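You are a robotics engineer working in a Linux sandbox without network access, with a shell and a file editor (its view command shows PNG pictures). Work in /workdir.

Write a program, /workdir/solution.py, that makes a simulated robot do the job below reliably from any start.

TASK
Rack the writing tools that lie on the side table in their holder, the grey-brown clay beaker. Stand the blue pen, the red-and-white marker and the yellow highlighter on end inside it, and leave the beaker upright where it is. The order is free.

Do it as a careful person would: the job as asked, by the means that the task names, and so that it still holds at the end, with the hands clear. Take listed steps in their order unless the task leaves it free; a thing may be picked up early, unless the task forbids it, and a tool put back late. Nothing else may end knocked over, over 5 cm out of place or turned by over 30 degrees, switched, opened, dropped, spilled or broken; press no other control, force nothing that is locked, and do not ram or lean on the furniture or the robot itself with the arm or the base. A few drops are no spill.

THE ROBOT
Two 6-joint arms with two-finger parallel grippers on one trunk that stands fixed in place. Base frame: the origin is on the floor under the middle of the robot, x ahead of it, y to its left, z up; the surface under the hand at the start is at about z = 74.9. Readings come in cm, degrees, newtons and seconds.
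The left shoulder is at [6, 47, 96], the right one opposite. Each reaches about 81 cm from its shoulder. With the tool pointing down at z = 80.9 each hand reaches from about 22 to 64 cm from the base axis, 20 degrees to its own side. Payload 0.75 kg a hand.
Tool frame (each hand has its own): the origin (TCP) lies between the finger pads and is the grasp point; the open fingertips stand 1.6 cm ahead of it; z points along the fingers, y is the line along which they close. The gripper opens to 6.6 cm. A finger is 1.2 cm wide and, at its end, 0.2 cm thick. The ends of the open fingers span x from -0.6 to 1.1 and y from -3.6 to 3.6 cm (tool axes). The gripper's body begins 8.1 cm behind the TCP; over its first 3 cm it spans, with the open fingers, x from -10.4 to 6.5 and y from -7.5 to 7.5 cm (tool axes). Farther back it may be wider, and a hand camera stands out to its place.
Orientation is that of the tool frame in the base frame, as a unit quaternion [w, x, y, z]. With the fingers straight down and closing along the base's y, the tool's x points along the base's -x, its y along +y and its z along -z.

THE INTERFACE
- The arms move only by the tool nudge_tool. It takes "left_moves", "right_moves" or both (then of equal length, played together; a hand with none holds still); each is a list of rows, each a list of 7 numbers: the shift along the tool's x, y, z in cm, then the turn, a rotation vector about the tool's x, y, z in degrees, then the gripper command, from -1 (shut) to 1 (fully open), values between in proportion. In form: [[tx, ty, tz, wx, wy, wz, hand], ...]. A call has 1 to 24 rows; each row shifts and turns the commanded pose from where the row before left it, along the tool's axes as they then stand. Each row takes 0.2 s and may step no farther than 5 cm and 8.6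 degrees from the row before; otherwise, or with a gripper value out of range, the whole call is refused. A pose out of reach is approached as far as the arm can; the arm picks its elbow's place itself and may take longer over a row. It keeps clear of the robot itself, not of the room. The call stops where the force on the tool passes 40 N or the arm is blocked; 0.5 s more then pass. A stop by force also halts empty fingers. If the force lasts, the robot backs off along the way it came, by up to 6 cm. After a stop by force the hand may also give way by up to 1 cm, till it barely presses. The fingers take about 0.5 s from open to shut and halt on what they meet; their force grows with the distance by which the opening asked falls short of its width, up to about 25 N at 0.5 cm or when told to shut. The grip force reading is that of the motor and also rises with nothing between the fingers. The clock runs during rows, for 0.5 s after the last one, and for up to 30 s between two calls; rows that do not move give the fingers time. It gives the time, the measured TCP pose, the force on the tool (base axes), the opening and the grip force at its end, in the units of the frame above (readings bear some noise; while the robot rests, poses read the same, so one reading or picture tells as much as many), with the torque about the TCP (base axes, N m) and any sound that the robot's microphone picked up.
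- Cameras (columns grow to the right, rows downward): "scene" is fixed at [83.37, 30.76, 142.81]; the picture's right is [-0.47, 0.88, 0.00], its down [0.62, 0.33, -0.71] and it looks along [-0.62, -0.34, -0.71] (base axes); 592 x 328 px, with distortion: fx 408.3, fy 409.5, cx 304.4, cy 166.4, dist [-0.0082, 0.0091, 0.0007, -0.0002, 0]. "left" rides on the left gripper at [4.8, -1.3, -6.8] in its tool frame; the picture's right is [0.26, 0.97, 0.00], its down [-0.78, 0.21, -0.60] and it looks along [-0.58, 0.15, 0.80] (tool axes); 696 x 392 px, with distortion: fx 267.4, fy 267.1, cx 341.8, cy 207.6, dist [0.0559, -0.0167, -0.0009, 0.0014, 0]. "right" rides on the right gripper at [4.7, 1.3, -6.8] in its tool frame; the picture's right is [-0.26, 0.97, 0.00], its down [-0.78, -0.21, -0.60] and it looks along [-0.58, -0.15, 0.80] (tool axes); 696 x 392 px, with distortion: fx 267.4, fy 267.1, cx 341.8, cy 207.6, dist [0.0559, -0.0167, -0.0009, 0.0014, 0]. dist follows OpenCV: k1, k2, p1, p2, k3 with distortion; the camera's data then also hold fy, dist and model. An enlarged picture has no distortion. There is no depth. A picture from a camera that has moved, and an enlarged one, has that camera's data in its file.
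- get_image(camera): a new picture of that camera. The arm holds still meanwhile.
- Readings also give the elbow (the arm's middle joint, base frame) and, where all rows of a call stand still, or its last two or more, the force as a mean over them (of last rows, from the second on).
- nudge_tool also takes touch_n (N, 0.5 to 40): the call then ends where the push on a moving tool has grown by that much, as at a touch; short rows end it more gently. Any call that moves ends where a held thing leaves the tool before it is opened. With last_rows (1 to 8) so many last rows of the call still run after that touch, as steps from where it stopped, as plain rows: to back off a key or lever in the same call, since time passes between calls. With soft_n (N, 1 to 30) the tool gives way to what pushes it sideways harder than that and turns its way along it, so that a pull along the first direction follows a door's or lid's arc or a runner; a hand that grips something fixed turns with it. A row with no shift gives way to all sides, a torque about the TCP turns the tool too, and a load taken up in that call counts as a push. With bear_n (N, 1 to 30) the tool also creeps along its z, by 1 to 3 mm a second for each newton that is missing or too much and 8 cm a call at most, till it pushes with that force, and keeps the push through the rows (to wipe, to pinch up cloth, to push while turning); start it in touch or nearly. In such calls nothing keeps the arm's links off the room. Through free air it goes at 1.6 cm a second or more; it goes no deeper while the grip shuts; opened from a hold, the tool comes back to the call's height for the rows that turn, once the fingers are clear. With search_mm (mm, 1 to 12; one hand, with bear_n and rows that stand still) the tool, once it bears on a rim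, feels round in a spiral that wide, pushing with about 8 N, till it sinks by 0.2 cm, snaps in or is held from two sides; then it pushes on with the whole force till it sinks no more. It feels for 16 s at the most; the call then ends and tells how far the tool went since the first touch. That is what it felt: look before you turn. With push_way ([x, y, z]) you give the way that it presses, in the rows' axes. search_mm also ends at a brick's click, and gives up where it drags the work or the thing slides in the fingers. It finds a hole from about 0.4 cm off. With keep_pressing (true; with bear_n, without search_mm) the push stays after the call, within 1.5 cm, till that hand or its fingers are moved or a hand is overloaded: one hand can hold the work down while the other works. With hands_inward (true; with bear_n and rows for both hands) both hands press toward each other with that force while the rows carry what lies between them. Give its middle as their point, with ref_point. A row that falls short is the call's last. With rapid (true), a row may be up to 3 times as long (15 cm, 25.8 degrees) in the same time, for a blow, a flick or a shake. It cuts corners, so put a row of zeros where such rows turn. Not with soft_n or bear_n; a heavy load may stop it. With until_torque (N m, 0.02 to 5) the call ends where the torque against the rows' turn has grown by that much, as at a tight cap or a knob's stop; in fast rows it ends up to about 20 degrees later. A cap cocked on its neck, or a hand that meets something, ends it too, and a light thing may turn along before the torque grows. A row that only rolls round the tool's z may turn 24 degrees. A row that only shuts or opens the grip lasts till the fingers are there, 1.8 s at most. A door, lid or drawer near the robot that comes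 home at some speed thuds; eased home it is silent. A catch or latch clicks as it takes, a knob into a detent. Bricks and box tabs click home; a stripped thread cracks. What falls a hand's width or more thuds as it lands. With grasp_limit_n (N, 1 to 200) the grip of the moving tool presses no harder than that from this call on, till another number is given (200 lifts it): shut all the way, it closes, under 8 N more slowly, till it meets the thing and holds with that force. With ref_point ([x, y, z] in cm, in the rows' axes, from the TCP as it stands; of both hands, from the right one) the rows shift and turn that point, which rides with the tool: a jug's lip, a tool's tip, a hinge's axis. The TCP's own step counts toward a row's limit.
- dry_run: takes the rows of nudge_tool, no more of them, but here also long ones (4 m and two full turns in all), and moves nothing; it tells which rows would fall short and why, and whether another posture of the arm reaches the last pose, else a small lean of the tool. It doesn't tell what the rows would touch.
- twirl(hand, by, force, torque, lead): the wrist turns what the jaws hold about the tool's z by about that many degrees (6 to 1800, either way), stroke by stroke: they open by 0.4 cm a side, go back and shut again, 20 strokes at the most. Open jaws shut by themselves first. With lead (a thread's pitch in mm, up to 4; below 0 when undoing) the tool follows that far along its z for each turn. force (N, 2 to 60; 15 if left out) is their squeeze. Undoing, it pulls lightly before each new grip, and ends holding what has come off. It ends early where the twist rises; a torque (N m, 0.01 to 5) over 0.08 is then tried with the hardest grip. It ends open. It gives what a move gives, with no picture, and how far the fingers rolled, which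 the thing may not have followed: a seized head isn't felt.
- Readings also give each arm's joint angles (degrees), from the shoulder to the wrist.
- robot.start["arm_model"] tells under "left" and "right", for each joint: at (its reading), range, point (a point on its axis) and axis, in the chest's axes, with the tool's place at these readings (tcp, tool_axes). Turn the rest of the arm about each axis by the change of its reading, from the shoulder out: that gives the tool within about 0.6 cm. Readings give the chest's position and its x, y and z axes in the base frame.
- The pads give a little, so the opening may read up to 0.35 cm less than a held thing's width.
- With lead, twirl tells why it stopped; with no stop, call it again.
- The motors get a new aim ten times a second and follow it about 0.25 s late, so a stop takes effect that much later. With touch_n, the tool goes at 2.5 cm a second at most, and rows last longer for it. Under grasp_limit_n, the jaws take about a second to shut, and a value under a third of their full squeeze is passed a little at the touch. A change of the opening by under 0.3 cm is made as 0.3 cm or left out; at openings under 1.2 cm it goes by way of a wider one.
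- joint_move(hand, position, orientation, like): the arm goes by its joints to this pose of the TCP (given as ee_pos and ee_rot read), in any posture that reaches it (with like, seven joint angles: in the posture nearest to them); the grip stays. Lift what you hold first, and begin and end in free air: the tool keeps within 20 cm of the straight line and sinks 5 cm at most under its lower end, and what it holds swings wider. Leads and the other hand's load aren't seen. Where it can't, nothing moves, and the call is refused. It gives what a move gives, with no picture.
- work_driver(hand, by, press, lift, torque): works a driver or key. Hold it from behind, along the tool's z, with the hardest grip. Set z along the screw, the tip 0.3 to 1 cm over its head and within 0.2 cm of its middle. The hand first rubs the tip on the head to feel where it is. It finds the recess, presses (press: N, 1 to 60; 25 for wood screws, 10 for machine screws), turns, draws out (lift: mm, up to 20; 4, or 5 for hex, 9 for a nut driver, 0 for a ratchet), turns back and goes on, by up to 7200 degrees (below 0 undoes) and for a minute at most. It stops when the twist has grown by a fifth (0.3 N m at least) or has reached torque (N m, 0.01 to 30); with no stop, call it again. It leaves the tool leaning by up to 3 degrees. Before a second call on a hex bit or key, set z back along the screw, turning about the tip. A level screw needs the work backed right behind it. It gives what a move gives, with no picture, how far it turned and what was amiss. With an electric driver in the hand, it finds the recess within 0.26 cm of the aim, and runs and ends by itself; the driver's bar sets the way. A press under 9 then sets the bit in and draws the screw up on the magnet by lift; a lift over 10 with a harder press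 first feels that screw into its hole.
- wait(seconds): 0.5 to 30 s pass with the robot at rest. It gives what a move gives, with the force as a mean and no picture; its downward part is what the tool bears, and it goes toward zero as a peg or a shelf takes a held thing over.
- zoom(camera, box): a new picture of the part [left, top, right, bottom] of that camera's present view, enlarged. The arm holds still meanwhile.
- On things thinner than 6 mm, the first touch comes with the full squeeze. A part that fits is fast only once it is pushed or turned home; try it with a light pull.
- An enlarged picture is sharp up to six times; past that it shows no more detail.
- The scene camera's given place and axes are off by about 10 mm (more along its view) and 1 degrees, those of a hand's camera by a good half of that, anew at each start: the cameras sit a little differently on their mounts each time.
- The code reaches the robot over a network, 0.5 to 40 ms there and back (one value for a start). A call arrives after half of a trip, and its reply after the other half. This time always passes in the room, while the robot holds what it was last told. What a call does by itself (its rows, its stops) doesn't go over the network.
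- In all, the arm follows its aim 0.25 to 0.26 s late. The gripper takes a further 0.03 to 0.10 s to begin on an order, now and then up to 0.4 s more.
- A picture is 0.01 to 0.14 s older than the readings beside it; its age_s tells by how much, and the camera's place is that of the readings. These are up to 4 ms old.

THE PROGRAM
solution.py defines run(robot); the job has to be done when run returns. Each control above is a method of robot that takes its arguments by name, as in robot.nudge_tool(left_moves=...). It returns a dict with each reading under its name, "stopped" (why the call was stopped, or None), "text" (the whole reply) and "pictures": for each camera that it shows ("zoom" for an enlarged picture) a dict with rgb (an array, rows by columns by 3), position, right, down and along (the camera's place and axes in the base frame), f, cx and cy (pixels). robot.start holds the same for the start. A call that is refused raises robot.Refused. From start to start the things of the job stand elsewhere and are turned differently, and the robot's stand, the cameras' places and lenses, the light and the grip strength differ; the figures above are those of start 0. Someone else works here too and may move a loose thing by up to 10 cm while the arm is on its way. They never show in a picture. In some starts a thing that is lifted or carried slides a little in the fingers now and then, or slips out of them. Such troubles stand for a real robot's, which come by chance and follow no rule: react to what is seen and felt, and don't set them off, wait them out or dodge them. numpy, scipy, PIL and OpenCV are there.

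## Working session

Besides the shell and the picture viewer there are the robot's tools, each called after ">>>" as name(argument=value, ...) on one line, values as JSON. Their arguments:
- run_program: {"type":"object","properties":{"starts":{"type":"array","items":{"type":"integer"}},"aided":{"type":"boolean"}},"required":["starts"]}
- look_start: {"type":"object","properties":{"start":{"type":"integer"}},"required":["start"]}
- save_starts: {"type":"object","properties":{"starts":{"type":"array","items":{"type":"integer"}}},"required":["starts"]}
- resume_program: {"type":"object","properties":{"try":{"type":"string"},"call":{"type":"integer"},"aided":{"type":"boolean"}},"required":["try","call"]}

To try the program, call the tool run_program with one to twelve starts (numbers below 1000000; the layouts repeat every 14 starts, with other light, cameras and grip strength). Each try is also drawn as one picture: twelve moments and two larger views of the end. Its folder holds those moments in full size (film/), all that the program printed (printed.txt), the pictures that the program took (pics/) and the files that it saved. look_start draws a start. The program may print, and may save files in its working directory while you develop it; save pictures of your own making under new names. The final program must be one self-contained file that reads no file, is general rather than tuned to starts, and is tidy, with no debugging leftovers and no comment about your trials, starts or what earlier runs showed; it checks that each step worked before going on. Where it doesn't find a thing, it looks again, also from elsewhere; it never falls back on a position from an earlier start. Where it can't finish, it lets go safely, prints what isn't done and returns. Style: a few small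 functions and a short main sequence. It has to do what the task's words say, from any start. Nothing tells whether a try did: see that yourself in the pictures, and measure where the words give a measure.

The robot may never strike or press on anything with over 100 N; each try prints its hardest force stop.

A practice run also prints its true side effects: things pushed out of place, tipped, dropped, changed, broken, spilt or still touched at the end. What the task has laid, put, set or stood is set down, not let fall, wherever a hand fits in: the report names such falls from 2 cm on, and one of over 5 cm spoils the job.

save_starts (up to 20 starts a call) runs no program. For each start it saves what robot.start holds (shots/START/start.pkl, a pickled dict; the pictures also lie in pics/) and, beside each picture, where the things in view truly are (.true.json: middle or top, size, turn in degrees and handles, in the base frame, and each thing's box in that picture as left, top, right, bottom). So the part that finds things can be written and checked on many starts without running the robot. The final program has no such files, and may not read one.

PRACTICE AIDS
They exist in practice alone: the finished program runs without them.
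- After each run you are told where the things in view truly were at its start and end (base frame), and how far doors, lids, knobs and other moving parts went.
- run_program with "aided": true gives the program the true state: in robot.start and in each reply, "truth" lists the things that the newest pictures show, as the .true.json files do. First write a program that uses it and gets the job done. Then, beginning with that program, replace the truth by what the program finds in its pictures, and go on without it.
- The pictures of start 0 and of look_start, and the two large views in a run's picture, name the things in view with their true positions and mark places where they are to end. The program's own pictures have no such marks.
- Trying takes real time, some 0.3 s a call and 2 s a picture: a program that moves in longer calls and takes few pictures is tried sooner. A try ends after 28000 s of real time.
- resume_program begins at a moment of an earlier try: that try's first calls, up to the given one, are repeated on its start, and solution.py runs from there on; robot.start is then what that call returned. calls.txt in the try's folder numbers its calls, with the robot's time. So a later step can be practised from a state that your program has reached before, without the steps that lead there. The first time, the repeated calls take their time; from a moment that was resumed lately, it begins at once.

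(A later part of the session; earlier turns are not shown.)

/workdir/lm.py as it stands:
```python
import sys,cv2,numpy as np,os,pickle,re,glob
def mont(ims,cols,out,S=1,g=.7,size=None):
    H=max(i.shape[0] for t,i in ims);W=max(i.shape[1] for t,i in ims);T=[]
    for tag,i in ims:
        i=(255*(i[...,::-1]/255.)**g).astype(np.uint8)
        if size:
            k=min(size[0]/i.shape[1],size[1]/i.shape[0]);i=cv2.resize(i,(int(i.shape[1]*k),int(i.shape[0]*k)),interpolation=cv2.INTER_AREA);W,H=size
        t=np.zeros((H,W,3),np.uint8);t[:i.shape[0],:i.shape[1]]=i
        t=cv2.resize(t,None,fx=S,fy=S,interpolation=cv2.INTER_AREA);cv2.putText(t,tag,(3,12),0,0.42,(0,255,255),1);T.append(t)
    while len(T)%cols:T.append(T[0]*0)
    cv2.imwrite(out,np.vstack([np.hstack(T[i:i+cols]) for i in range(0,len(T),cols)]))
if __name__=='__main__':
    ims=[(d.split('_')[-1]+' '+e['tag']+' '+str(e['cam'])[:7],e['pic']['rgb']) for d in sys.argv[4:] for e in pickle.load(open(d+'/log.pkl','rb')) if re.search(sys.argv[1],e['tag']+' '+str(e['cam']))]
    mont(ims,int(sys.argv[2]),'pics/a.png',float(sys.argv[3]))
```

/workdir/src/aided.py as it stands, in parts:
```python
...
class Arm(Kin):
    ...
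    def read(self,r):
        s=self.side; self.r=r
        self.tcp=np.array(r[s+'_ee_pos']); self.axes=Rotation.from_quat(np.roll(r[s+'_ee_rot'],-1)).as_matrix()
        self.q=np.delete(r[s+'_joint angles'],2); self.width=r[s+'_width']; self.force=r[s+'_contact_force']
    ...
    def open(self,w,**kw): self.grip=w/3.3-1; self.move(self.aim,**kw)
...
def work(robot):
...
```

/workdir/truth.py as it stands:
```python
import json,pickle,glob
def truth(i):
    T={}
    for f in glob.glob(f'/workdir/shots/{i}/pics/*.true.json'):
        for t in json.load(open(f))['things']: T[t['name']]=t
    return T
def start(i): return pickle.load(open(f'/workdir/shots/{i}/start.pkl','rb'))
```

```bash
cd /workdir; f(){ sed "s/'size': \[[^]]*\], //g;s/'//g" | cut -c1-170; }; echo S0; sed -n '/== marker/,/time_s/p' runs/004_start0/out.txt | f; grep -i -E 'sound|heard|thud|left the' runs/004_start0/out.txt; echo S4;  sed -n '/== pen/,$p' runs/004_start4/out.txt | f; echo S5; sed -n '/== high/,/place/p' runs/004_start5/out.txt | f; for i in 0 1 2 3 4 5; do echo s$i; grep -E 'relieve|in hand' runs/004_start$i/out.txt | sed -E 's/.*aim \[[^]]* ([0-9.]+) *\] err.*/\nz\1/; s/.*world err (\[[^]]*\]).*tilt.: ([0-9]+).*/\1 t\2/' | tr '\n' ' ' | sed 's/z/\nz/g'; echo; done
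```

```text
S0
== marker pen left 18 0 8.4 {name: marker pen, centre: [36.6, 3.2, 75.8], yaw: -66.0, tilt: 0, foot_top_z: [74.9, 76.7]}
  travel 0 2 qerr [ 0.1 -0.3 -0.2 -0.3  1.5  0.2]
  travel 0 44 qerr [-0.1 -0.4 -0.4 -0.2  0.7 -0.1]
hover      t=52.0 aim [34.5  8.  81.6] err [ 0.16 -0.    0.49] [ 0.  -0.3 -0.1] q [ 52.  27. 102.   8.  34. 160.] F [2.2, -0.1, 5.6] w 3.98 
down1      t=52.9 aim [34.5  8.  77.6] err [ 0.19 -0.01  0.69] [ 0.  -0.3  0. ] q [ 52.  32. 102.   9.  28. 159.] F [2.1, -2.7, 6.0] w 3.98 
down0      t=53.7 aim [34.5  8.  76.6] err [0.11 0.03 0.61] [ 0.1 -0.3  0.1] q [ 52.  33. 102.   9.  27. 159.] F [-0.1, -0.2, 6.0] w 3.98 
down-0.5   t=54.4 aim [34.5  8.  76.1] err [0.12 0.03 0.56] [ 0.1 -0.1  0.1] q [ 52.  34. 102.   9.  26. 158.] F [0.4, -1.1, 5.8] w 3.98 
down-1     t=55.1 aim [34.5  8.  75.6] err [ 0.15 -0.04  0.89] [-0.1 -0.3  0. ] q [ 52.  34. 103.   9.  26. 158.] F [1.9, 1.1, 14.5] w 3.98 
down-1.5   t=55.8 aim [34.5  8.  75.1] err [ 0.17 -0.05  1.39] [-0.2 -0.6 -0.4] q [ 52.  34. 103.  10.  25. 158.] F [-0.5, 5.0, 20.6] w 3.98 
relieve    t=56.5 aim [34.5  8.  76.5] err [ 0.12 -0.01  0.  ] [-0.2 -0.2  0.5] q [ 52.  34. 103.  10.  26. 159.] F [6.4, -7.1, -2.7] w 3.95 
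shut       t=57.5 aim [34.5  8.  76.5] err [-0.32 -0.1  -0.01] [0.1 0.2 0.1] q [ 52.  34. 103.  10.  26. 158.] F [0.9, -5.5, -0.3] w 1.56 
lift       t=58.4 aim [34.5  8.  81.6] err [-0.46  0.6  -1.78] [ 2.   1.3 -0.1] q [ 52.  30. 102.   8.  33. 160.] F [-1.6, 1.2, -9.7] w 1.56 
   in hand [4.68 0.74 2.18] expected [4.8  0.   2.23] world err [-0.73 -0.18  0.03] {yaw: -70.0, tilt: 2, foot_top_z: [77.9, 80.1]}
place [ 1.2 13.1] [[  19.   59.   57.   76.   82. -121.]
 [  19.   44.   59.   74.   86. -107.]]
STOP time_s: 61.6
stopped in row 11 (left hand): the held thing left the tool; the commanded pose is now the measured one
S4
== pen right 28 0 14.8 {name: pen, centre: [44.4, -28.3, 75.4], yaw: 63.0, tilt: 0, foot_top_z: [74.9, 75.9]}
  travel 0 2 qerr [-0.1  2.  -0.8  0.3  1.1 -0.3]
  travel 0 24 qerr [ 0.3 -1.1 -0.3 -0.7  0.8  0.7]
hover      t=78.9 aim [ 42.2 -32.7  81.6] err [0.03 0.34 0.77] [ 0.3 -0.4  0.6] q [ 11.  15. 126.  50.  30.  85.] F [2.8, 0.6, 5.9] w 4.0 
down1      t=79.8 aim [ 42.2 -32.7  77.6] err [0.11 0.27 0.89] [ 0.5 -0.3  0.2] q [ 11.  22. 126.  61.  26.  73.] F [2.2, -0.4, 4.9] w 4.0 
down0      t=80.6 aim [ 42.2 -32.7  76.6] err [0.05 0.26 0.84] [ 0.5 -0.3  0.1] q [ 11.  24. 126.  65.  25.  69.] F [2.7, 0.2, 6.1] w 4.0 
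down-0.5   t=81.3 aim [ 42.2 -32.7  76.1] err [0.03 0.26 0.75] [ 0.5 -0.2 -0.2] q [ 11.  25. 126.  66.  24.  67.] F [0.2, -1.9, 6.1] w 4.0 
down-1     t=82.0 aim [ 42.2 -32.7  75.6] err [0.01 0.25 0.87] [ 0.5 -0.2  0.1] q [ 11.  26. 126.  68.  24.  65.] F [-2.3, -1.6, 9.8] w 4.01 
down-1.5   t=82.8 aim [ 42.2 -32.7  75.1] err [0.1  0.27 1.39] [ 0.6 -0.9  0.5] q [ 11.  26. 126.  69.  24.  63.] F [-10.8, -5.9, 24.8] w 4.12 
relieve    t=83.5 aim [ 42.2 -32.7  76.5] err [-0.19  0.16 -0.07] [ 0.5  0.8 -1. ] q [ 11.  26. 126.  66.  24.  68.] F [4.5, 1.4, -5.1] w 3.98 
shut       t=84.4 aim [ 42.2 -32.7  76.5] err [-0.4   0.2  -0.08] [0.3 1.  0.1] q [ 11.  26. 126.  65.  25.  68.] F [2.5, 1.7, 0.0] w 0.85 
lift       t=85.4 aim [ 42.2 -32.7  81.6] err [-0.76  0.08 -0.87] [-0.1  2.1  0. ] q [ 11.  18. 126.  50.  29.  85.] F [-0.1, 0.6, -10.5] w 0.85 
   in hand [4.34 1.09 2.87] expected [3.92 0.   3.15] world err [ 1.09 -0.28  0.41] {yaw: 59.0, tilt: 47, foot_top_z: [79.1, 81.2]}
place [0.3 8.2] [[ 44.  53.  60. -71.  28.  92.]
 [ 42.  43.  52. -45.  36.  62.]]
  travel 4 25 qerr [-0.  -0.3  0.   1.3  0.8 -0.6]
above      t=91.5 aim [ 63.4  -6.1 101.8] err [-0.19 -0.16  0.01] [ 0.2  0.9 -0.3] q [ 42.  42.  52. -44.  37.  61.] F [-17.1, -17.5, -1.6] w 0.84 
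   in hand [4.91 0.46 2.84] expected [3.92 0.   3.15] world err [-0.85  0.41 -0.64] {yaw: 102.0, tilt: 98, foot_top_z: [89.1, 103.3]}
in13       t=92.3 aim [ 63.6  -4.9 101.5] err [-0.08 -0.25 -0.03] [-0.3  0.5 -0.3] q [ 43.  46.  47. -43.  39.  59.] F [-19.8, -18.6, -3.1] w 0.84 
in10       t=93.3 aim [63.7 -4.6 98.5] err [ 0.12 -0.08  0.53] [ 0.1  0.3 -0.6] q [ 43.  48.  48. -46.  36.  64.] F [2.7, 1.3, 5.8] w 0.84 
in5        t=94.3 aim [63.5 -4.8 93. ] err [-0.   -0.04  0.53] [ 0.3  0.3 -0.6] q [ 43.  49.  56. -57.  31.  77.] F [2.3, 1.2, 5.7] w 0.85 
in0        t=95.2 aim [63.6 -4.9 88. ] err [0.66 0.15 4.62] [ 2.8 -2.8 -0.7] q [ 43.  51.  56. -68.  28.  89.] F [2.0, 0.6, 18.2] w 0.86 
   in hand [5.55 0.45 2.18] expected [3.92 0.   3.15] world err [-1.67  0.33 -0.95] {yaw: 120.0, tilt: 97, foot_top_z: [79.8, 93.9]}
open       t=96.2 aim [63.6 -4.9 88. ] err [ 0.15 -0.2   0.44] [ 0.3 -0.  -0.7] q [ 43.  54.  58. -68.  28.  89.] F [2.4, 1.4, 4.8] w 2.16 
back       t=97.3 aim [59.4 -5.9 93.4] err [ 0.04 -0.15 -2.5 ] [-1.4  1.7  0.1] q [ 45.  43.  71. -70.  29.  92.] F [15.3, 14.4, -8.3] w 2.16 
  travel 0 26 qerr [-0.2  1.8 -0.7  0.1  1.1 -0.2]
{name: pen, centre: [68.4, -1.7, 75.5], yaw: 75.0, tilt: 54, foot_top_z: [74.7, 76.2]} {name: clay beaker, centre: [62.7, -1.5, 79.6], yaw: 69.0, tilt: 0, foot_top_z: [74
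S5
== highlighter left 28 0 13.5 {name: highlighter, centre: [52.1, 10.8, 75.7], yaw: -15.0, tilt: 0, foot_top_z: [74.9, 76.6]}
  travel 0 4 qerr [ 0.2  1.4 -0.9  0.1  1.1 -0.1]
  travel 0 30 qerr [-0.1 -0.7 -0.1  0.9  0.9 -0.4]
hover      t=16.9 aim [47.5 12.  81.5] err [-0.04  0.07  0.58] [-0.3  0.3  0.6] q [  45.   34.   92.  -26.   32. -130.] F [0.6, 0.6, 5.1] w 4.0 
down1      t=17.9 aim [47.5 12.  77.5] err [-0.02  0.02  0.86] [-0.1  0.1  0.2] q [  45.   38.   93.  -30.   28. -125.] F [1.0, -0.2, 5.7] w 4.0 
down0      t=18.6 aim [47.5 12.  76.5] err [-0.09 -0.01  0.81] [ 0.1  0.1 -0. ] q [  45.   40.   93.  -32.   27. -124.] F [-7.2, 7.5, 8.7] w 4.0 
down-0.5   t=19.3 aim [47.5 12.  76. ] err [-0.28  0.03  0.57] [0.4 0.4 0. ] q [  45.   41.   93.  -32.   26. -123.] F [-8.0, 7.4, 5.4] w 4.0 
down-1     t=20.0 aim [47.5 12.  75.5] err [-0.24 -0.01  0.67] [ 0.3  0.3 -0.1] q [  45.   41.   93.  -33.   26. -122.] F [-6.5, 5.7, 6.9] w 4.0 
down-1.5   t=20.8 aim [47.5 12.  75. ] err [-0.17 -0.08  1.18] [ 0.3  0.1 -0.2] q [  45.   41.   92.  -34.   25. -122.] F [-13.0, 12.3, 14.2] w 3.96 
relieve    t=21.5 aim [47.5 12.  76.2] err [-0.18 -0.04 -0.02] [-0.1  0.5  0. ] q [  45.   41.   92.  -33.   25. -123.] F [-0.2, 1.2, -1.1] w 4.0 
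shut       t=22.4 aim [47.5 12.  76.2] err [-0.11 -0.01  0.01] [ 0.1  0.2 -0. ] q [  45.   41.   92.  -33.   25. -122.] F [2.5, -1.3, -0.3] w 0.0 
lift       t=23.3 aim [47.5 12.  81.5] err [-0.56  0.46 -2.01] [1.7 1.8 0.2] q [  45.   37.   92.  -27.   32. -129.] F [-1.5, 2.5, -9.4] w 0.0 
   in hand [3.23 0.49 5.81] expected [ 4.06 -0.    2.71] world err [ 0.47 -0.57 -3.16] {yaw: -24.0, tilt: 54, foot_top_z: [74.5, 76.9]}
place [ 1.  14.9] [[ 56.  59.  56. -88.  41. 112.]
s0
 
z76.3 [ 0.23 -0.73  0.05] t3 [ 0.   -0.39 -0.02] t81 [-0.08 -0.65 -0.04] t81  
z76.5 [-0.73 -0.18  0.03] t2 
s1
 
z76.7 [ 0.12 -0.13  0.07] t2 [ 0.48  0.35 -0.06] t83 [ 0.76  0.65 -0.37] t83  
z76.4 [-0.11  0.03  0.03] t3 [ 0.63 -0.4  -0.31] t95 [ 0.56 -0.6  -0.14] t95  
z76.5 [ 0.25 -0.6  -0.06] t8 
s2
 
z77.2 [-0.01  0.22 -0.11] t1 [0.06 0.27 0.02] t78 [0.08 0.17 0.1 ] t78  
z76.4 [0.09 0.14 0.02] t1 [-0.05  0.49  0.4 ] t84 [0.07 0.04 0.05] t84  
z76.6 [-0.04  0.06  0.04] t7 [ 0.1  -0.02 -0.11] t92 [ 0.09 -0.14 -0.33] t92 
s3
 
z76.3 [-0.33 -0.39 -0.03] t2 [ 0.07 -0.56  0.71] t95 [ 0.14 -0.5   0.4 ] t94  
z76.1 [-0.25 -0.76  0.19] t2 [-0.28 -0.18 -2.13] t90 [-0.8  -0.03 -2.3 ] t89  
z76.8 [ 0.06 -0.05  0.21] t51 
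s4
 
z76.5 [ 0.2  -0.25  0.06] t2 [-0.05  0.19  0.25] t92 [-0.06  0.24  0.13] t92  
z76.9 [-0.21 -0.23  0.05] t3 [-0.08  0.18 -0.  ] t90 [-0.06  0.28  0.04] t89  
z76.5 [ 1.09 -0.28  0.41] t47 [-0.85  0.41 -0.64] t98 [-1.67  0.33 -0.95] t97 
s5
 
z76.2 [ 0.47 -0.57 -3.16] t54 [ -2.55  12.95 -19.95] t54 [ -3.91  17.65 -25.54] t54  
z76.1 [0.2  0.01 0.08] t2 [ 1.24 -1.01  0.42] t93 [ 1.4  -1.09  0.7 ] t95  
z76.5 [-0.06 -0.75 -0.08] t2 [ 0.48 -0.93 -0.07] t78 [ 0.72 -1.16  0.16] t80 
```

```bash
cd /workdir; cat > t3.py <<'E'
from lm import *
ims=[]
for d,pat in (('5','(hover|down1|lift) high'),('4','(lift|above) pen right|in(10|5|) pen'),('3','(lift|above) marker pen left')):
    ims+=[(d+' '+e['tag']+' '+str(e['cam'])[:7],e['pic']['rgb']) for e in pickle.load(open(f'runs/004_start{d}/log.pkl','rb')) if re.search(pat,e['tag']+' '+str(e['cam']))]
mont(ims,4,'pics/a.png',.62)
E
python3 t3.py
```

```text
(no output)
```

View /workdir/pics/a.png

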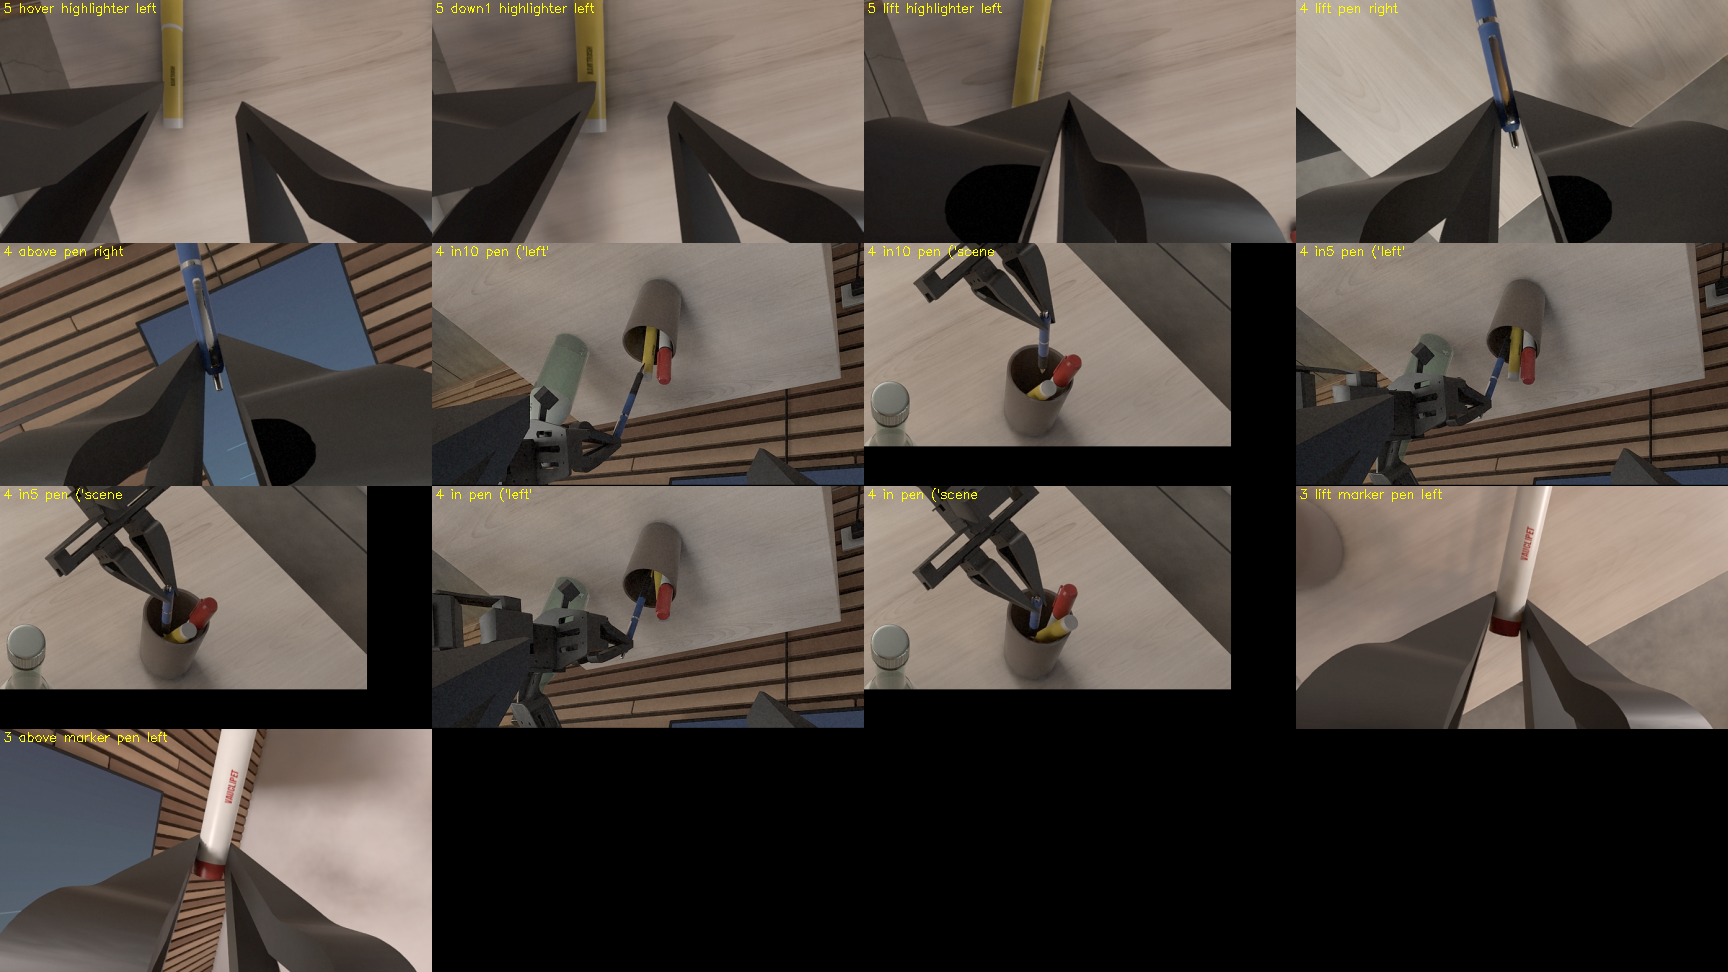

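```bash
cd /workdir; cat > t3.py <<'E'
from lm import *
ims=[]
for d in '12345':
  for e in pickle.load(open(f'runs/004_start{d}/log.pkl','rb')):
    if re.search(r"^(after|in) .*\('scene",e['tag']+' '+str(e['cam'])):
        P=e['pic'];c=[t for t in e['truth'] if t['name']=='clay beaker'][0]['centre'];v=np.array(c)+[0,0,4]-P['position'];z=v@P['along']
        u=P['cx']+P['f']*v@P['right']/z;w=P['cy']+P['f']*v@P['down']/z;h=int(P['f']*15/z)
        ims.append((d+' '+e['tag'],cv2.getRectSubPix(P['rgb'],(h,h),(u,w))))
mont(ims,6,'pics/a.png',1,.55,(200,200))
E
python3 t3.py
```

```text
(no output)
```

View /workdir/pics/a.png

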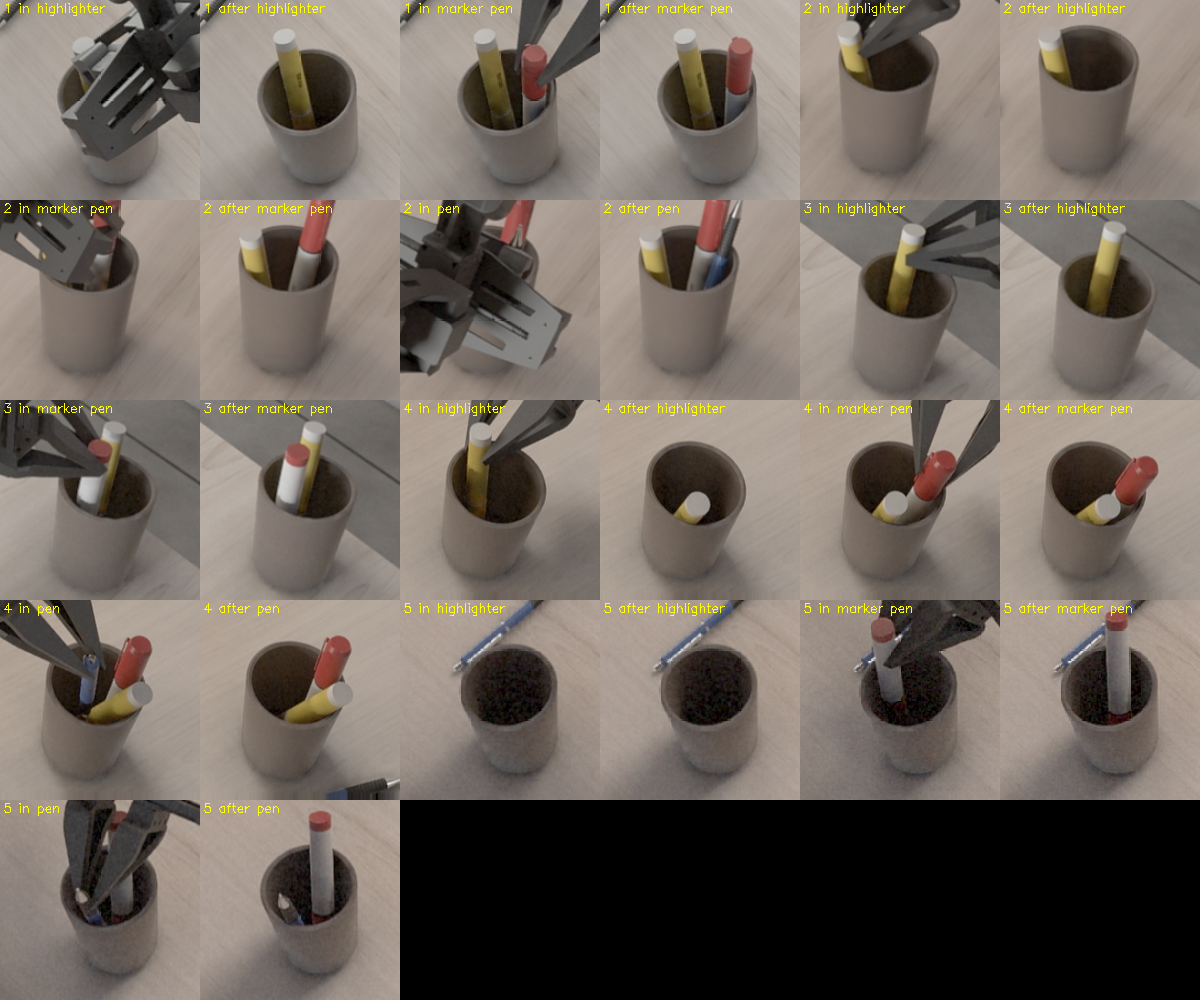

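```bash
cd /workdir; cat > t4.py <<'E'
from lm import *
import json
from truth import *
P=json.load(open('runs/002_start0/pics/033_zoom.json'));im=cv2.imread('runs/002_start0/pics/033_zoom.png')
def proj(P,X):
    v=(X-P['position'])@np.array([P['right'],P['down'],P['along']]).T;return v[...,:2]/v[...,2:]*P['f']+[P['cx'],P['cy']]
T=truth(0);o=[]
for n in('pen','marker pen','highlighter'):
    a=np.radians(T[n]['yaw']);d=np.array([np.cos(a),np.sin(a),0]);e=np.array([-d[1],d[0],0])
    s,t=np.meshgrid(np.arange(-450,450)/50,np.arange(-100,100)/50)
    uv=proj(P,T[n]['centre']+s[...,None]*d+t[...,None]*e).astype(np.float32)
    r=cv2.remap(im,uv[...,0],uv[...,1],cv2.INTER_CUBIC);r=(255*(r/255)**.55).astype(np.uint8)
    for k in range(0,900,50):cv2.line(r,(k,0),(k,10),(0,0,0))
    o.append(r)
b=cv2.imread('runs/002_start0/pics/032_zoom.png')[20:320,180:390];b=(255*(b/255)**.55).astype(np.uint8)
cv2.imwrite('pics/a.png',np.hstack([np.vstack(o),cv2.resize(b,None,fx=2,fy=2,interpolation=cv2.INTER_CUBIC)]))
E
python3 t4.py;cp pics/a.png pics/b.png; python3 lm.py '^park [lr]' 4 0.6 runs/004_start[0-5]
```

```text
(no output)
```

View /workdir/pics/b.png

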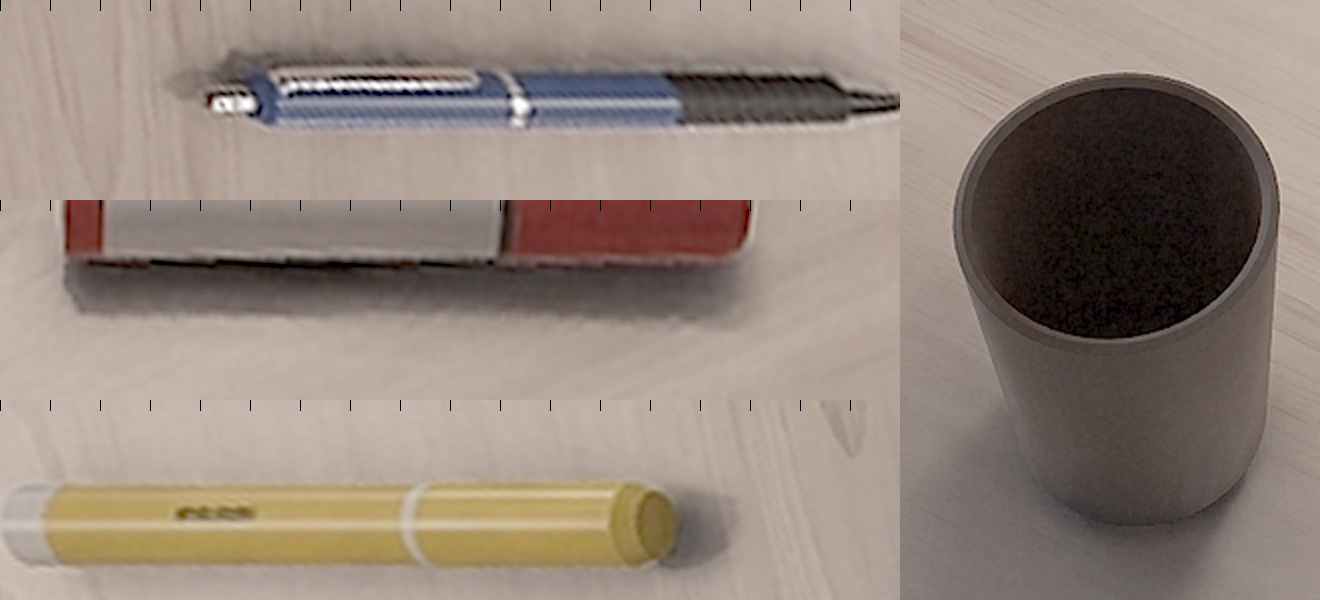

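View /workdir/pics/a.png

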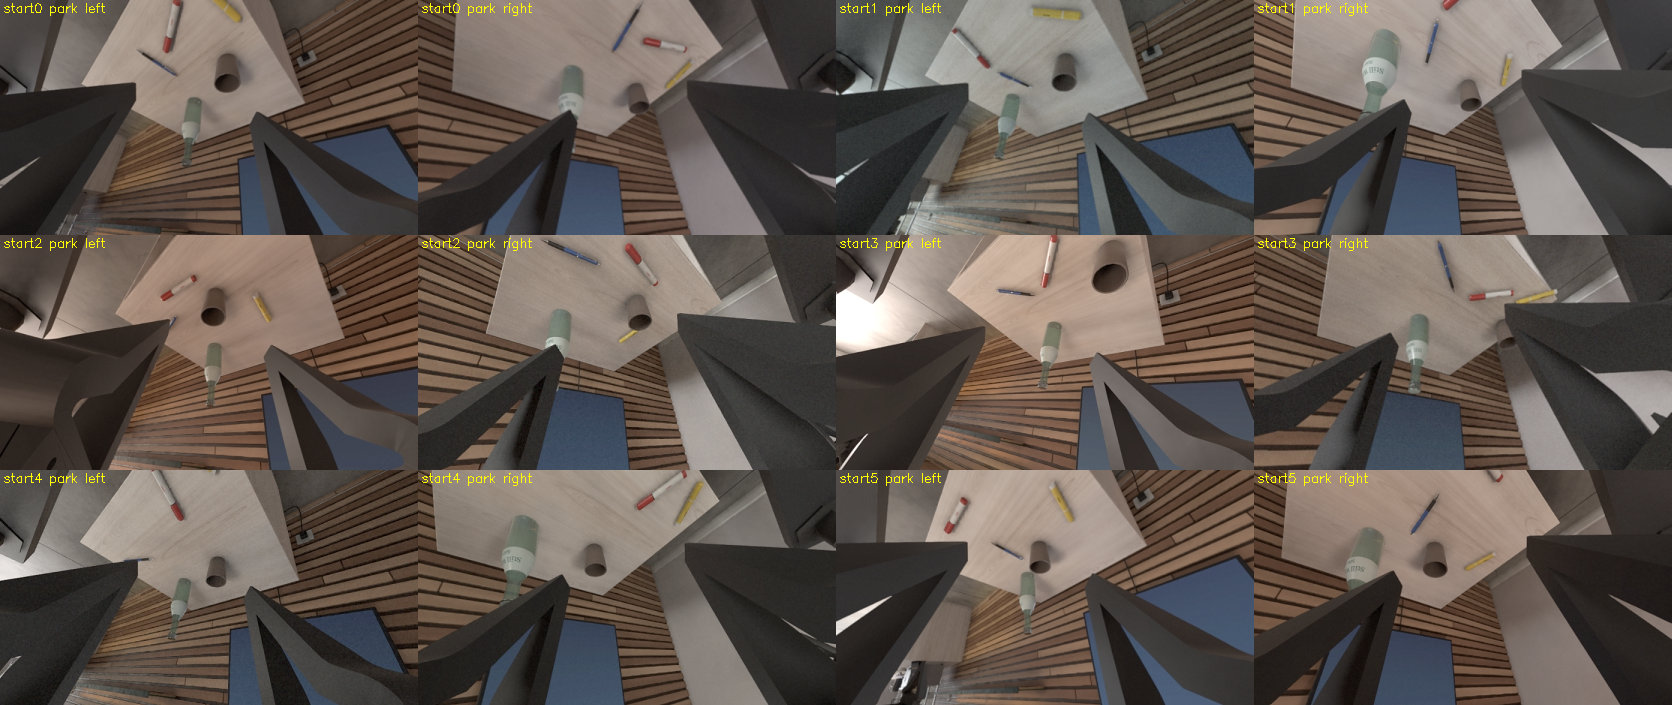

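```bash
cd /workdir; cat > src/a_head.py <<'E'
"""Stands the highlighter, the marker and the pen in the clay beaker.

One hand takes a pen near an end, turns it upright and lowers it into a free part of the beaker,
while the scene camera and the other hand's camera measure its tip against the rim.
Lengths are in cm and angles in degrees. A thing's pose is the pair of end points of its axis.
"""
import itertools
from dataclasses import dataclass

import cv2
import numpy as np
from scipy.spatial.transform import Rotation

X, Y, Z = np.eye(3)
FLAT = X + Y
TABLE_Z = 74.9
WORK_AREA = np.array([[19.0, -42.0], [82.0, 42.0]])
RNG = np.random.default_rng(0)


@dataclass(frozen=True)
class Thing:
    """A round thing. Its bands are (colour, from, to, radius, weight) along its axis."""
    name: str
    length: float
    radius: float
    bands: tuple = ()
    holds: tuple = ()  # where to grip it: so far from its first or from its second end


HIGHLIGHTER = Thing("highlighter", 12.2, 0.82, (("yellow", 0.8, 12.2, 0.8, 1),), (2.0, 2.0))
MARKER = Thing("marker", 13.5, 0.9, (("red", 0, 0.75, 0.85, 2.5), ("pale", 0.75, 8.6, 0.85, 0.25),
                                     ("red", 8.8, 13.5, 0.9, 1)), (2.6, 2.6))
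PEN = Thing("pen", 14.2, 0.52, (("blue", 0.9, 9.45, 0.52, 1), ("dark", 9.45, 12.9, 0.52, 0.7)), (3.2, 3.4))
BEAKER = Thing("beaker", 9.5, 3.65)
BOTTLE = Thing("bottle", 27.0, 3.4, (("green", 0, 7, 3.4, 1), ("green", 7, 14, 3.4, 0.3), ("green", 19, 25, 1.4, 0.4)))
PENS = (HIGHLIGHTER, MARKER, PEN)
RIM_Z, MOUTH_RADIUS = TABLE_Z + BEAKER.length, 3.26
FLOOR_Z, FLOOR_RADIUS = TABLE_Z + 0.7, 2.7


class Retry(Exception):
    """A step did not work."""


# ---------------------------------------------------------------- geometry

def norm(v):
    return np.linalg.norm(v, axis=-1)


def unit(v):
    return v / (norm(v)[..., None] + 1e-12)


def angle(a, b):
    return np.degrees(np.arccos(np.clip((unit(a) * unit(b)).sum(-1), -1, 1)))


def turn(axis, degrees):
    return cv2.Rodrigues(axis * np.radians(degrees))[0]


def heading(degrees):
    a = np.radians(degrees)
    return np.stack([np.cos(a), np.sin(a), 0 * a], -1)


def frame(x, toward_y):
    """Axes (as columns) with the first along x and the second as near to toward_y as can be."""
    z = unit(np.cross(x, toward_y))
    return np.column_stack([unit(x), np.cross(z, unit(x)), z])


def axis_of(pose):
    return unit(pose[..., 1, :] - pose[..., 0, :])


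def pose_from(middle, axis, length):
    return np.stack([middle - axis * length / 2, middle + axis * length / 2], -2)


def at_height(point, direction, z):
    """Where the line through the point meets the level z."""
    return point + direction * ((z - point[..., 2]) / direction[..., 2])[..., None]


def to_segment(points, pose):
    start, span = pose[0], pose[1] - pose[0]
    share = np.clip((points - start) @ span / (span @ span), 0, 1)
    return norm(points - start - share[..., None] * span)


def to_column(points, foot, radius, height):
    aside, above = norm((points - foot) * FLAT) - radius, points[..., 2] - foot[2] - height
    return np.hypot(np.maximum(aside, 0), np.maximum(above, 0)) + np.minimum(np.maximum(aside, above), 0)


E
cat > src/b_vision.py <<'E'
# ---------------------------------------------------------------- vision

def ramp(value, low, high):
    return np.clip((value - low) / (high - low), 0, 1)


def colour_maps(rgb, blur):
    """How much each pixel is of each colour, judged against the pale table top."""
    smooth = cv2.GaussianBlur(rgb.astype(np.float32), (0, 0), blur)
    grey = smooth.mean(2)
    low, high = np.percentile(grey, [75, 95])
    table = np.median(smooth[(grey >= low) & (grey <= high)], axis=0)
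    r, g, b = np.log(smooth / table + 0.04).transpose(2, 0, 1)
    light = (r + g + b) / 3
    return {"red": ramp(r - g + np.minimum(b - g, 0), 0.2, 0.6),
            "yellow": ramp(g - b - 1.5 * np.abs(r - g), 0.2, 0.55),
            "blue": ramp(b - r, 0.4, 0.75) * ramp(b - g, 0.12, 0.3),
            "green": ramp(g - (r + b) / 2, 0.04, 0.1) * ramp(g - r, 0.1, 0.2),
            "dark": ramp(-light, 0.5, 1.1),
            "pale": ramp(light, -1.5, -0.7) * ramp(np.abs(r - b), 0.6, 0.35),
            "light": light}


class View:
    """An undistorted picture with the place and the axes (as rows) of its camera."""

    def __init__(self, picture):
        self.origin = np.array(picture["position"], float)
        self.axes = np.array([picture[k] for k in ("right", "down", "along")], float)
        self.focal, self.centre = picture["f"], np.array([picture["cx"], picture["cy"]])
        self.size = np.array(picture["rgb"].shape[1::-1])
        self.maps = colour_maps(picture["rgb"], 0.5 + self.focal / 1500)

    def project(self, points):
        local = (points - self.origin) @ self.axes.T
        return local[..., :2] / np.maximum(local[..., 2:], 0.1) * self.focal + self.centre

    def rays(self, pixels):
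        return np.column_stack([(pixels - self.centre) / self.focal, np.ones(len(pixels))]) @ self.axes

    def sample(self, colour, points):
        """The colour map at the points; nan outside the picture."""
        pixels = self.project(points).astype(np.float32).reshape(len(points), -1, 2)
        values = cv2.remap(self.maps[colour], pixels, None, cv2.INTER_LINEAR, borderValue=np.nan)
        return values.reshape(points.shape[:-1])

    def correct(self, rotation, seen, true):
        """Turns and shifts the camera so that the point it has seen comes to lie at the true one."""
        self.origin = true + rotation @ (self.origin - seen)
        self.axes = self.axes @ rotation.T


def probe_points(view, poses, probes):
    """Places probes, given as (along the axis, aside, toward the camera), on each of the poses."""
    along = axis_of(poses)
    aside = unit(np.cross(along, view.origin - poses[:, 0]))
    points = poses[:, :1] + probes.reshape(-1, 3) @ np.stack([along, aside, np.cross(aside, along)], 1)
    return points.reshape(len(poses), *probes.shape)


def band_score(thing, view, poses, beaker=None):
    """How well the thing's bands stand out from what is around them: about 1 at best."""
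    across = np.array([-1.3, -0.72, 0, 0.72, 1.3])
    facing = (axis_of(poses) * unit(view.origin - poses.mean(1))).sum(1, keepdims=True)
    score = 0
    for colour, start, end, radius, weight in thing.bands:
        count = int((end - start) / 0.55) + 2
        along = np.r_[start - 0.2, np.linspace(start + 0.15, end - 0.15, count), end + 0.2]
        probes = np.broadcast_arrays(along[:, None], across * radius, np.sqrt(ramp(across ** 2, 1, 0)) * radius)
        points = probe_points(view, poses, np.stack(probes, -1))
        values = view.sample(colour, points)
        contrast = values[..., 1:4].mean(-1) - values[..., ::4].mean(-1)
        contrast[(along - thing.length / 2) * np.sign(facing) > thing.length / 2] = np.nan
        if beaker is not None:
            spots = points[:, :, 2]
            off_mouth = norm((at_height(spots, view.origin - spots, RIM_Z) - beaker[0]) * FLAT) > MOUTH_RADIUS
            contrast[(spots[..., 2] < RIM_Z) & off_mouth] = np.nan
        score += weight * np.nansum(contrast[:, 1:-1] - 0.2, 1) * (end - start) / count
        score -= weight * np.nansum(np.maximum(contrast[:, [0, -1]], 0), 1) * min(0.5, (end - start) / 4)
    best = 0.8 * sum(weight * (end - start) for _, start, end, _, weight in thing.bands)
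    return score / best * ramp(np.abs(facing[:, 0]), 1, 0.85)


def beaker_score(view, poses, step):
    """How well the beaker's outline and its dark mouth show, compared a step to each side of their edges."""
    def ring(radius, degrees, height=BEAKER.length):
        return radius * heading(degrees)[:, ::-1] + height * X

    def outline(grow):
        heights = np.linspace(1.2, 9, 10)
        side = np.column_stack([heights, np.interp(heights, [0, 9.5], [3.1, BEAKER.radius]) + grow, 0 * heights])
        return np.vstack([side, side * [1, -1, 1], ring(BEAKER.radius + grow, np.arange(90, 271, 12)),
                          ring(MOUTH_RADIUS + min(grow, 0.3), np.arange(0, 360, 15))])

    def light(probes):
        return view.sample("light", probe_points(view, poses, probes))

    edges = np.tanh((light(outline(step)) - light(outline(-step))) / 0.3)
    mouth = ramp(-light(np.vstack([ring(r, np.arange(0, 360, 30)) for r in (1.2, 2.4)])), 0.5, 1.2)
    return np.nan_to_num(edges).mean(1) * ramp(np.nan_to_num(mouth).mean(1), 0, 0.45)


def search(score, poses, spread, settle, rounds=14):
    """Best pose and its score, by ever finer random changes of the best of the given poses."""
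    for spread in spread * 0.75 ** np.arange(rounds):
        poses = settle(poses)
        scores = score(poses)
        best = poses[np.argsort(-scores)[:16]]
        changes = RNG.normal(size=(16, len(best), 2, 3)) * RNG.random((16, len(best), 2, 1))
        changes += RNG.normal(size=(16, len(best), 1, 3)) * RNG.random((16, len(best), 1, 1))
        poses = np.vstack([best, *(best + spread * changes), *(best + 0.6 * (best[:4, None] - RNG.permutation(best)))])
    return best[0], scores.max()


def find_on_table(thing, view, near=None, within=0):
    """Pose of the thing as it lies or stands on the table, anywhere or near a point; None if it isn't seen."""
    def settle(poses):
        lying = thing in PENS
        middle = poses.mean(1) * FLAT + Z * (TABLE_Z + (thing.radius if lying else thing.length / 2))
        return pose_from(middle, unit(axis_of(poses) * FLAT) if lying else Z, thing.length)

    def score(poses):
        return beaker_score(view, poses, 0.4) if thing is BEAKER else band_score(thing, view, poses)

    colour = thing.bands[0][0] if thing.bands else "dark"
    height = {BEAKER: BEAKER.length, BOTTLE: 4}.get(thing, thing.radius)
    spots = at_height(view.origin, view.rays(np.argwhere(view.maps[colour] > 0.5)[:, ::-1]), TABLE_Z + height)
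    low, high = WORK_AREA if near is None else (near[:2] - within, near[:2] + within)
    spots = spots[np.all((spots[:, :2] > low) & (spots[:, :2] < high), 1)]
    if len(spots) < 5:
        return None, 0
    spots = np.unique(np.round(spots / 0.5), axis=0) * 0.5
    axes = Z
    if thing in PENS:
        axes = heading(RNG.uniform(0, 360, 5000))
        spots = RNG.choice(spots, 5000) + axes * RNG.uniform(-0.5, 0.5, (5000, 1)) * thing.length
    pose, value = search(score, pose_from(spots, axes, thing.length), 1.0, settle)
    if thing in PENS:
        turned = pose[::-1] + axis_of(pose) * np.linspace(-10, 10, 60)[:, None, None]
        pose, value = max((pose, value), search(score, turned, 0.5, settle), key=lambda found: found[1])
    return pose, value


E
cat > t5.py <<'E'
exec(open('src/a_head.py').read()+open('src/b_vision.py').read())
from truth import *
import time,sys
NM={'pen':PEN,'marker pen':MARKER,'highlighter':HIGHLIGHTER,'clay beaker':BEAKER,'glass water bottle':BOTTLE}
for i in range(20):
    T=truth(i if i!=2 else 16);v=View(start(i)['pictures']['scene']);o=f'{i:2d}';t0=time.time()
    for n,th in NM.items():
        p,s=find_on_table(th,v)
        if p is None:o+=' | none';continue
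        e=p.mean(0)-T[n]['centre'];o+=f' | {s:.2f} {e[0]:4.1f} {e[1]:4.1f}'
        if th in PENS:a=axis_of(p);o+=f" {(np.degrees(np.arctan2(a[1],a[0]))-T[n]['yaw']+90)%360-90:3.0f}"
    print(o,round(time.time()-t0,1))
E
python3 t5.py
```

```text
 0 | none | 0.59 -2.1  0.0  -0 | 0.34 -1.9  0.0   1 | 1.00 -2.0 -0.2 | 0.19 -3.7 -3.7 0.4
 1 | none | 0.35 -0.7  0.7  -1 | 0.38 -0.3  0.4   0 | 0.98 -0.8  0.0 | 0.33 -1.9 -4.2 0.4
 2 | 0.11 -1.9  1.8   1 | 0.37 -2.5  1.7  -2 | 0.46 -2.2  2.9   1 | 0.96 -2.8  2.7 | 0.33 -2.3  4.7 0.6
 3 | 0.07 -0.0  0.7   3 | 0.41  0.2  1.0   1 | 0.51  0.4  0.6  -0 | 0.91 -0.1  0.6 | -0.02 -1.4  1.5 0.6
 4 | 0.02 -1.1 -0.3  -3 | 0.36 -0.9 -0.2   2 | 0.46 -2.1 -0.6 180 | 0.98 -1.1  0.4 | none 0.5
 5 | none | 0.39 -0.6  0.4  -2 | 0.43 -0.8 -0.3  -0 | 0.98 -1.0 -0.0 | -0.02 -2.9 -2.7 0.4
 6 | 0.03  0.2  1.8  -2 | 0.40  0.6  1.3   1 | 0.56  0.3  1.0   0 | 0.99  0.4  0.8 | 0.30  0.8 -2.6 0.6
 7 | none | 0.41 -2.4 -0.9  -1 | 0.41 -2.7 -1.5 179 | 1.00 -2.3 -0.9 | -0.16 -10.7 -3.5 0.4
 8 | -0.06  1.6 -0.2   3 | 0.38  1.4 -0.6  -0 | 0.18  1.3 -0.9  -1 | 0.99  1.0 -0.6 | none 0.5
 9 | 0.05  0.9 -0.1  -1 | 0.37  1.1 -0.1   3 | 0.63  0.8  0.2  -0 | 0.97  0.6  0.2 | 0.16  0.8 -2.3 0.5
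10 | none | 0.43 -0.2 -1.3  -2 | 0.49 -0.9 -1.2 180 | 1.00 -0.5 -1.4 | -0.04 -3.1 -13.2 0.4
11 | 0.23  0.7  0.9  -2 | 0.43  1.0  1.2  -1 | 0.70  0.9  1.3   0 | 0.99  1.0  1.2 | 0.00 23.5 14.9 0.5
12 | 0.16  2.4 -3.0   1 | 0.58  2.3 -2.1   0 | 0.61  1.6 -2.8 181 | 0.92  2.5 -2.4 | 0.24  7.0 -5.7 0.8
13 | 0.08  0.7 -0.1   3 | 0.35  1.6 -0.2  -0 | 0.53  0.9 -0.7   2 | 0.98  1.1 -0.2 | 0.33  1.1 -4.4 0.6
14 | -0.05 -1.1 -0.0   6 | 0.49 -1.6 -0.5  -1 | 0.28 -1.2 -0.8   1 | 0.99 -1.9 -0.7 | 0.31 -3.6 -4.7 0.6
15 | none | 0.37  0.3 -0.7  -1 | 0.47  0.3 -0.0   1 | 1.00  0.1 -0.1 | 0.23 -1.6 -3.7 0.5
16 | 0.08 -0.7  1.1   0 | 0.46 -1.1  0.8  -1 | 0.57 -0.5  1.1   0 | 0.98 -1.5  1.3 | 0.09 -0.8  0.6 0.6
17 | 0.15 -0.3  0.5  -1 | 0.40  0.3  0.7  -1 | 0.60  0.4  0.7  -1 | 0.90  0.5  0.5 | -0.01  0.7  1.4 0.6
18 | none | 0.41 -0.6 -0.1   1 | 0.23 -0.6 -0.4   1 | 0.99 -0.7 -0.0 | 0.46 -0.8 -4.1 0.4
19 | -0.02  0.4  0.0   4 | 0.46 -0.5 -0.3  -1 | 0.61 -0.4 -0.0   1 | 0.99 -0.4 -0.3 | 0.12  0.1 -3.1 0.6
```

```bash
cd /workdir; cat > t6.py <<'E'
exec(open('src/a_head.py').read()+open('src/b_vision.py').read().replace('"light": light}','"light": light,"rg":r-g,"bg":b-g}'))
from truth import *
from lm import *
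np.set_printoptions(precision=2,suppress=True,linewidth=200)
def stats(v,T,rad):
    o=''
    for n,f in(('pen',lambda m:m['bg']-m['rg']),('marker pen',lambda m:m['rg']),('highlighter',lambda m:-m['bg']-2*abs(m['rg'])),('glass water bottle',lambda m:-m['rg']-np.abs(m['bg']))):
        if n not in T:o+=' | -';continue
        c=np.array(T[n]['centre']);c[2]=min(c[2],79) if n[0]=='g' else c[2]
        uv=v.project(c);k=v.focal/norm(c-v.origin);yy,xx=np.mgrid[:v.size[1],:v.size[0]];m=np.hypot(xx-uv[0],yy-uv[1])<rad*k
        if m.sum()<100:o+=' | -';continue
        idx=np.argsort(-f(v.maps)[m])[:int(k*k*(25 if n[0]=='g' else 4))]
        o+=' | '+' '.join(f'{np.median(v.maps[a][m][idx]):5.2f}' for a in('rg','bg','light'))
    return o
for i in range(0,20,2): print(i,stats(View(start(i)['pictures']['scene']),truth(i),9))
for i in range(6):
    for e in pickle.load(open(f'runs/004_start{i}/log.pkl','rb')):
        if e['tag'] in('park',) and e['cam']=='right' or e['tag'] in('in10 pen','hover pen'):print(i,e['tag'],str(e['cam'])[:7],stats(View(e['pic']),{t['name']:t for t in e['truth']},7))
mont([(str(i),cv2.resize(start(i)['pictures']['scene']['rgb'][130:300,110:370],None,fx=2,fy=2,interpolation=cv2.INTER_NEAREST)) for i in(0,1,5)],3,'pics/a.png')
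E
python3 t6.py
```

```text
0  | -0.12  0.30 -0.45 |  1.14 -0.07 -1.54 |  0.12 -0.71 -0.39 | -0.18 -0.10 -0.55
2  | -0.16  0.37 -0.88 |  0.82 -0.02 -0.87 |  0.09 -0.67 -0.19 | -
4  | -0.14  0.33 -0.75 |  0.75 -0.05 -0.69 |  0.14 -0.78 -0.34 | -0.04 -0.05 -0.23
6  | -0.16  0.36 -0.87 |  0.97 -0.03 -1.09 |  0.12 -0.86 -0.41 | -0.14 -0.02 -0.44
8  | -0.09  0.25 -0.58 |  0.94 -0.10 -1.29 |  0.10 -0.57 -0.15 | -0.08 -0.01 -0.50
10  | -0.15  0.32 -0.58 |  0.78 -0.04 -1.03 |  0.11 -0.73 -0.38 | -0.12  0.00 -0.43
12  | -0.19  0.40 -0.59 |  0.92 -0.02 -0.72 |  0.09 -0.78 -0.07 | -0.18 -0.05 -0.42
14  | -0.11  0.25 -0.55 |  0.68  0.02 -1.06 |  0.10 -0.65 -0.49 | -0.19 -0.10 -0.56
16  | -0.17  0.36 -1.01 |  0.76 -0.02 -1.01 |  0.11 -0.71 -0.26 | -0.11 -0.04 -0.11
18  | -0.10  0.23 -0.45 |  0.99 -0.08 -1.27 |  0.11 -0.65 -0.45 | -0.20 -0.10 -0.55
0 park right  | -0.34  0.55 -0.71 |  0.98 -0.04 -0.86 |  0.10 -0.82 -0.21 | -0.22 -0.04 -0.34
1 park right  | -0.31  0.51 -0.75 |  0.85  0.00 -0.79 |  0.11 -0.76 -0.28 | -0.19 -0.04 -0.28
1 hover pen right  | -0.39  0.55 -0.90 | - | - |  0.04 -0.04 -0.13
2 park right  | -0.33  0.50 -0.52 |  0.91 -0.01 -0.81 |  0.05 -0.73  0.06 | -
2 hover pen right  | -0.38  0.56 -1.00 | - | - | -
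2 in10 pen ('left'  | -0.35  0.57 -0.98 |  1.19 -0.17 -1.24 |  0.16 -1.17 -1.03 | -0.19 -0.11 -0.51
2 in10 pen ('scene  | -0.12  0.10 -0.29 |  0.23 -0.17 -2.05 |  0.06 -0.40 -1.14 | -
3 park right  | -0.32  0.53 -0.79 |  0.96 -0.01 -0.68 |  0.06 -0.77  0.03 | -
3 hover pen right  | -0.40  0.61 -1.02 | - | - | -
4 park right  |  0.02 -0.02  0.13 |  0.95 -0.05 -0.78 |  0.12 -0.83 -0.33 | -0.20 -0.06 -0.37
4 hover pen right  | -0.38  0.56 -1.02 | - | - | -
4 in10 pen ('left'  | -0.32  0.55 -1.17 |  1.10 -0.06 -1.05 |  0.10 -0.97 -0.50 | -0.20 -0.09 -0.42
4 in10 pen ('scene  | -0.12  0.33 -0.99 |  1.13 -0.13 -1.24 |  0.10 -0.57 -0.73 | -
5 park right  | -0.38  0.58 -0.76 |  0.00  0.00 -0.29 |  0.09 -0.79 -0.23 | -0.20 -0.03 -0.38
5 hover pen right  | -0.40  0.65 -1.21 |  0.08 -0.05 -0.76 |  0.00 -0.01  0.05 | -
5 in10 pen ('left'  |  0.00  0.00 -0.07 | - | - | -
5 in10 pen ('scene  | -0.14  0.38 -1.31 |  0.39 -0.01 -2.33 |  0.12 -0.89 -0.63 | -0.14 -0.05 -0.61
```

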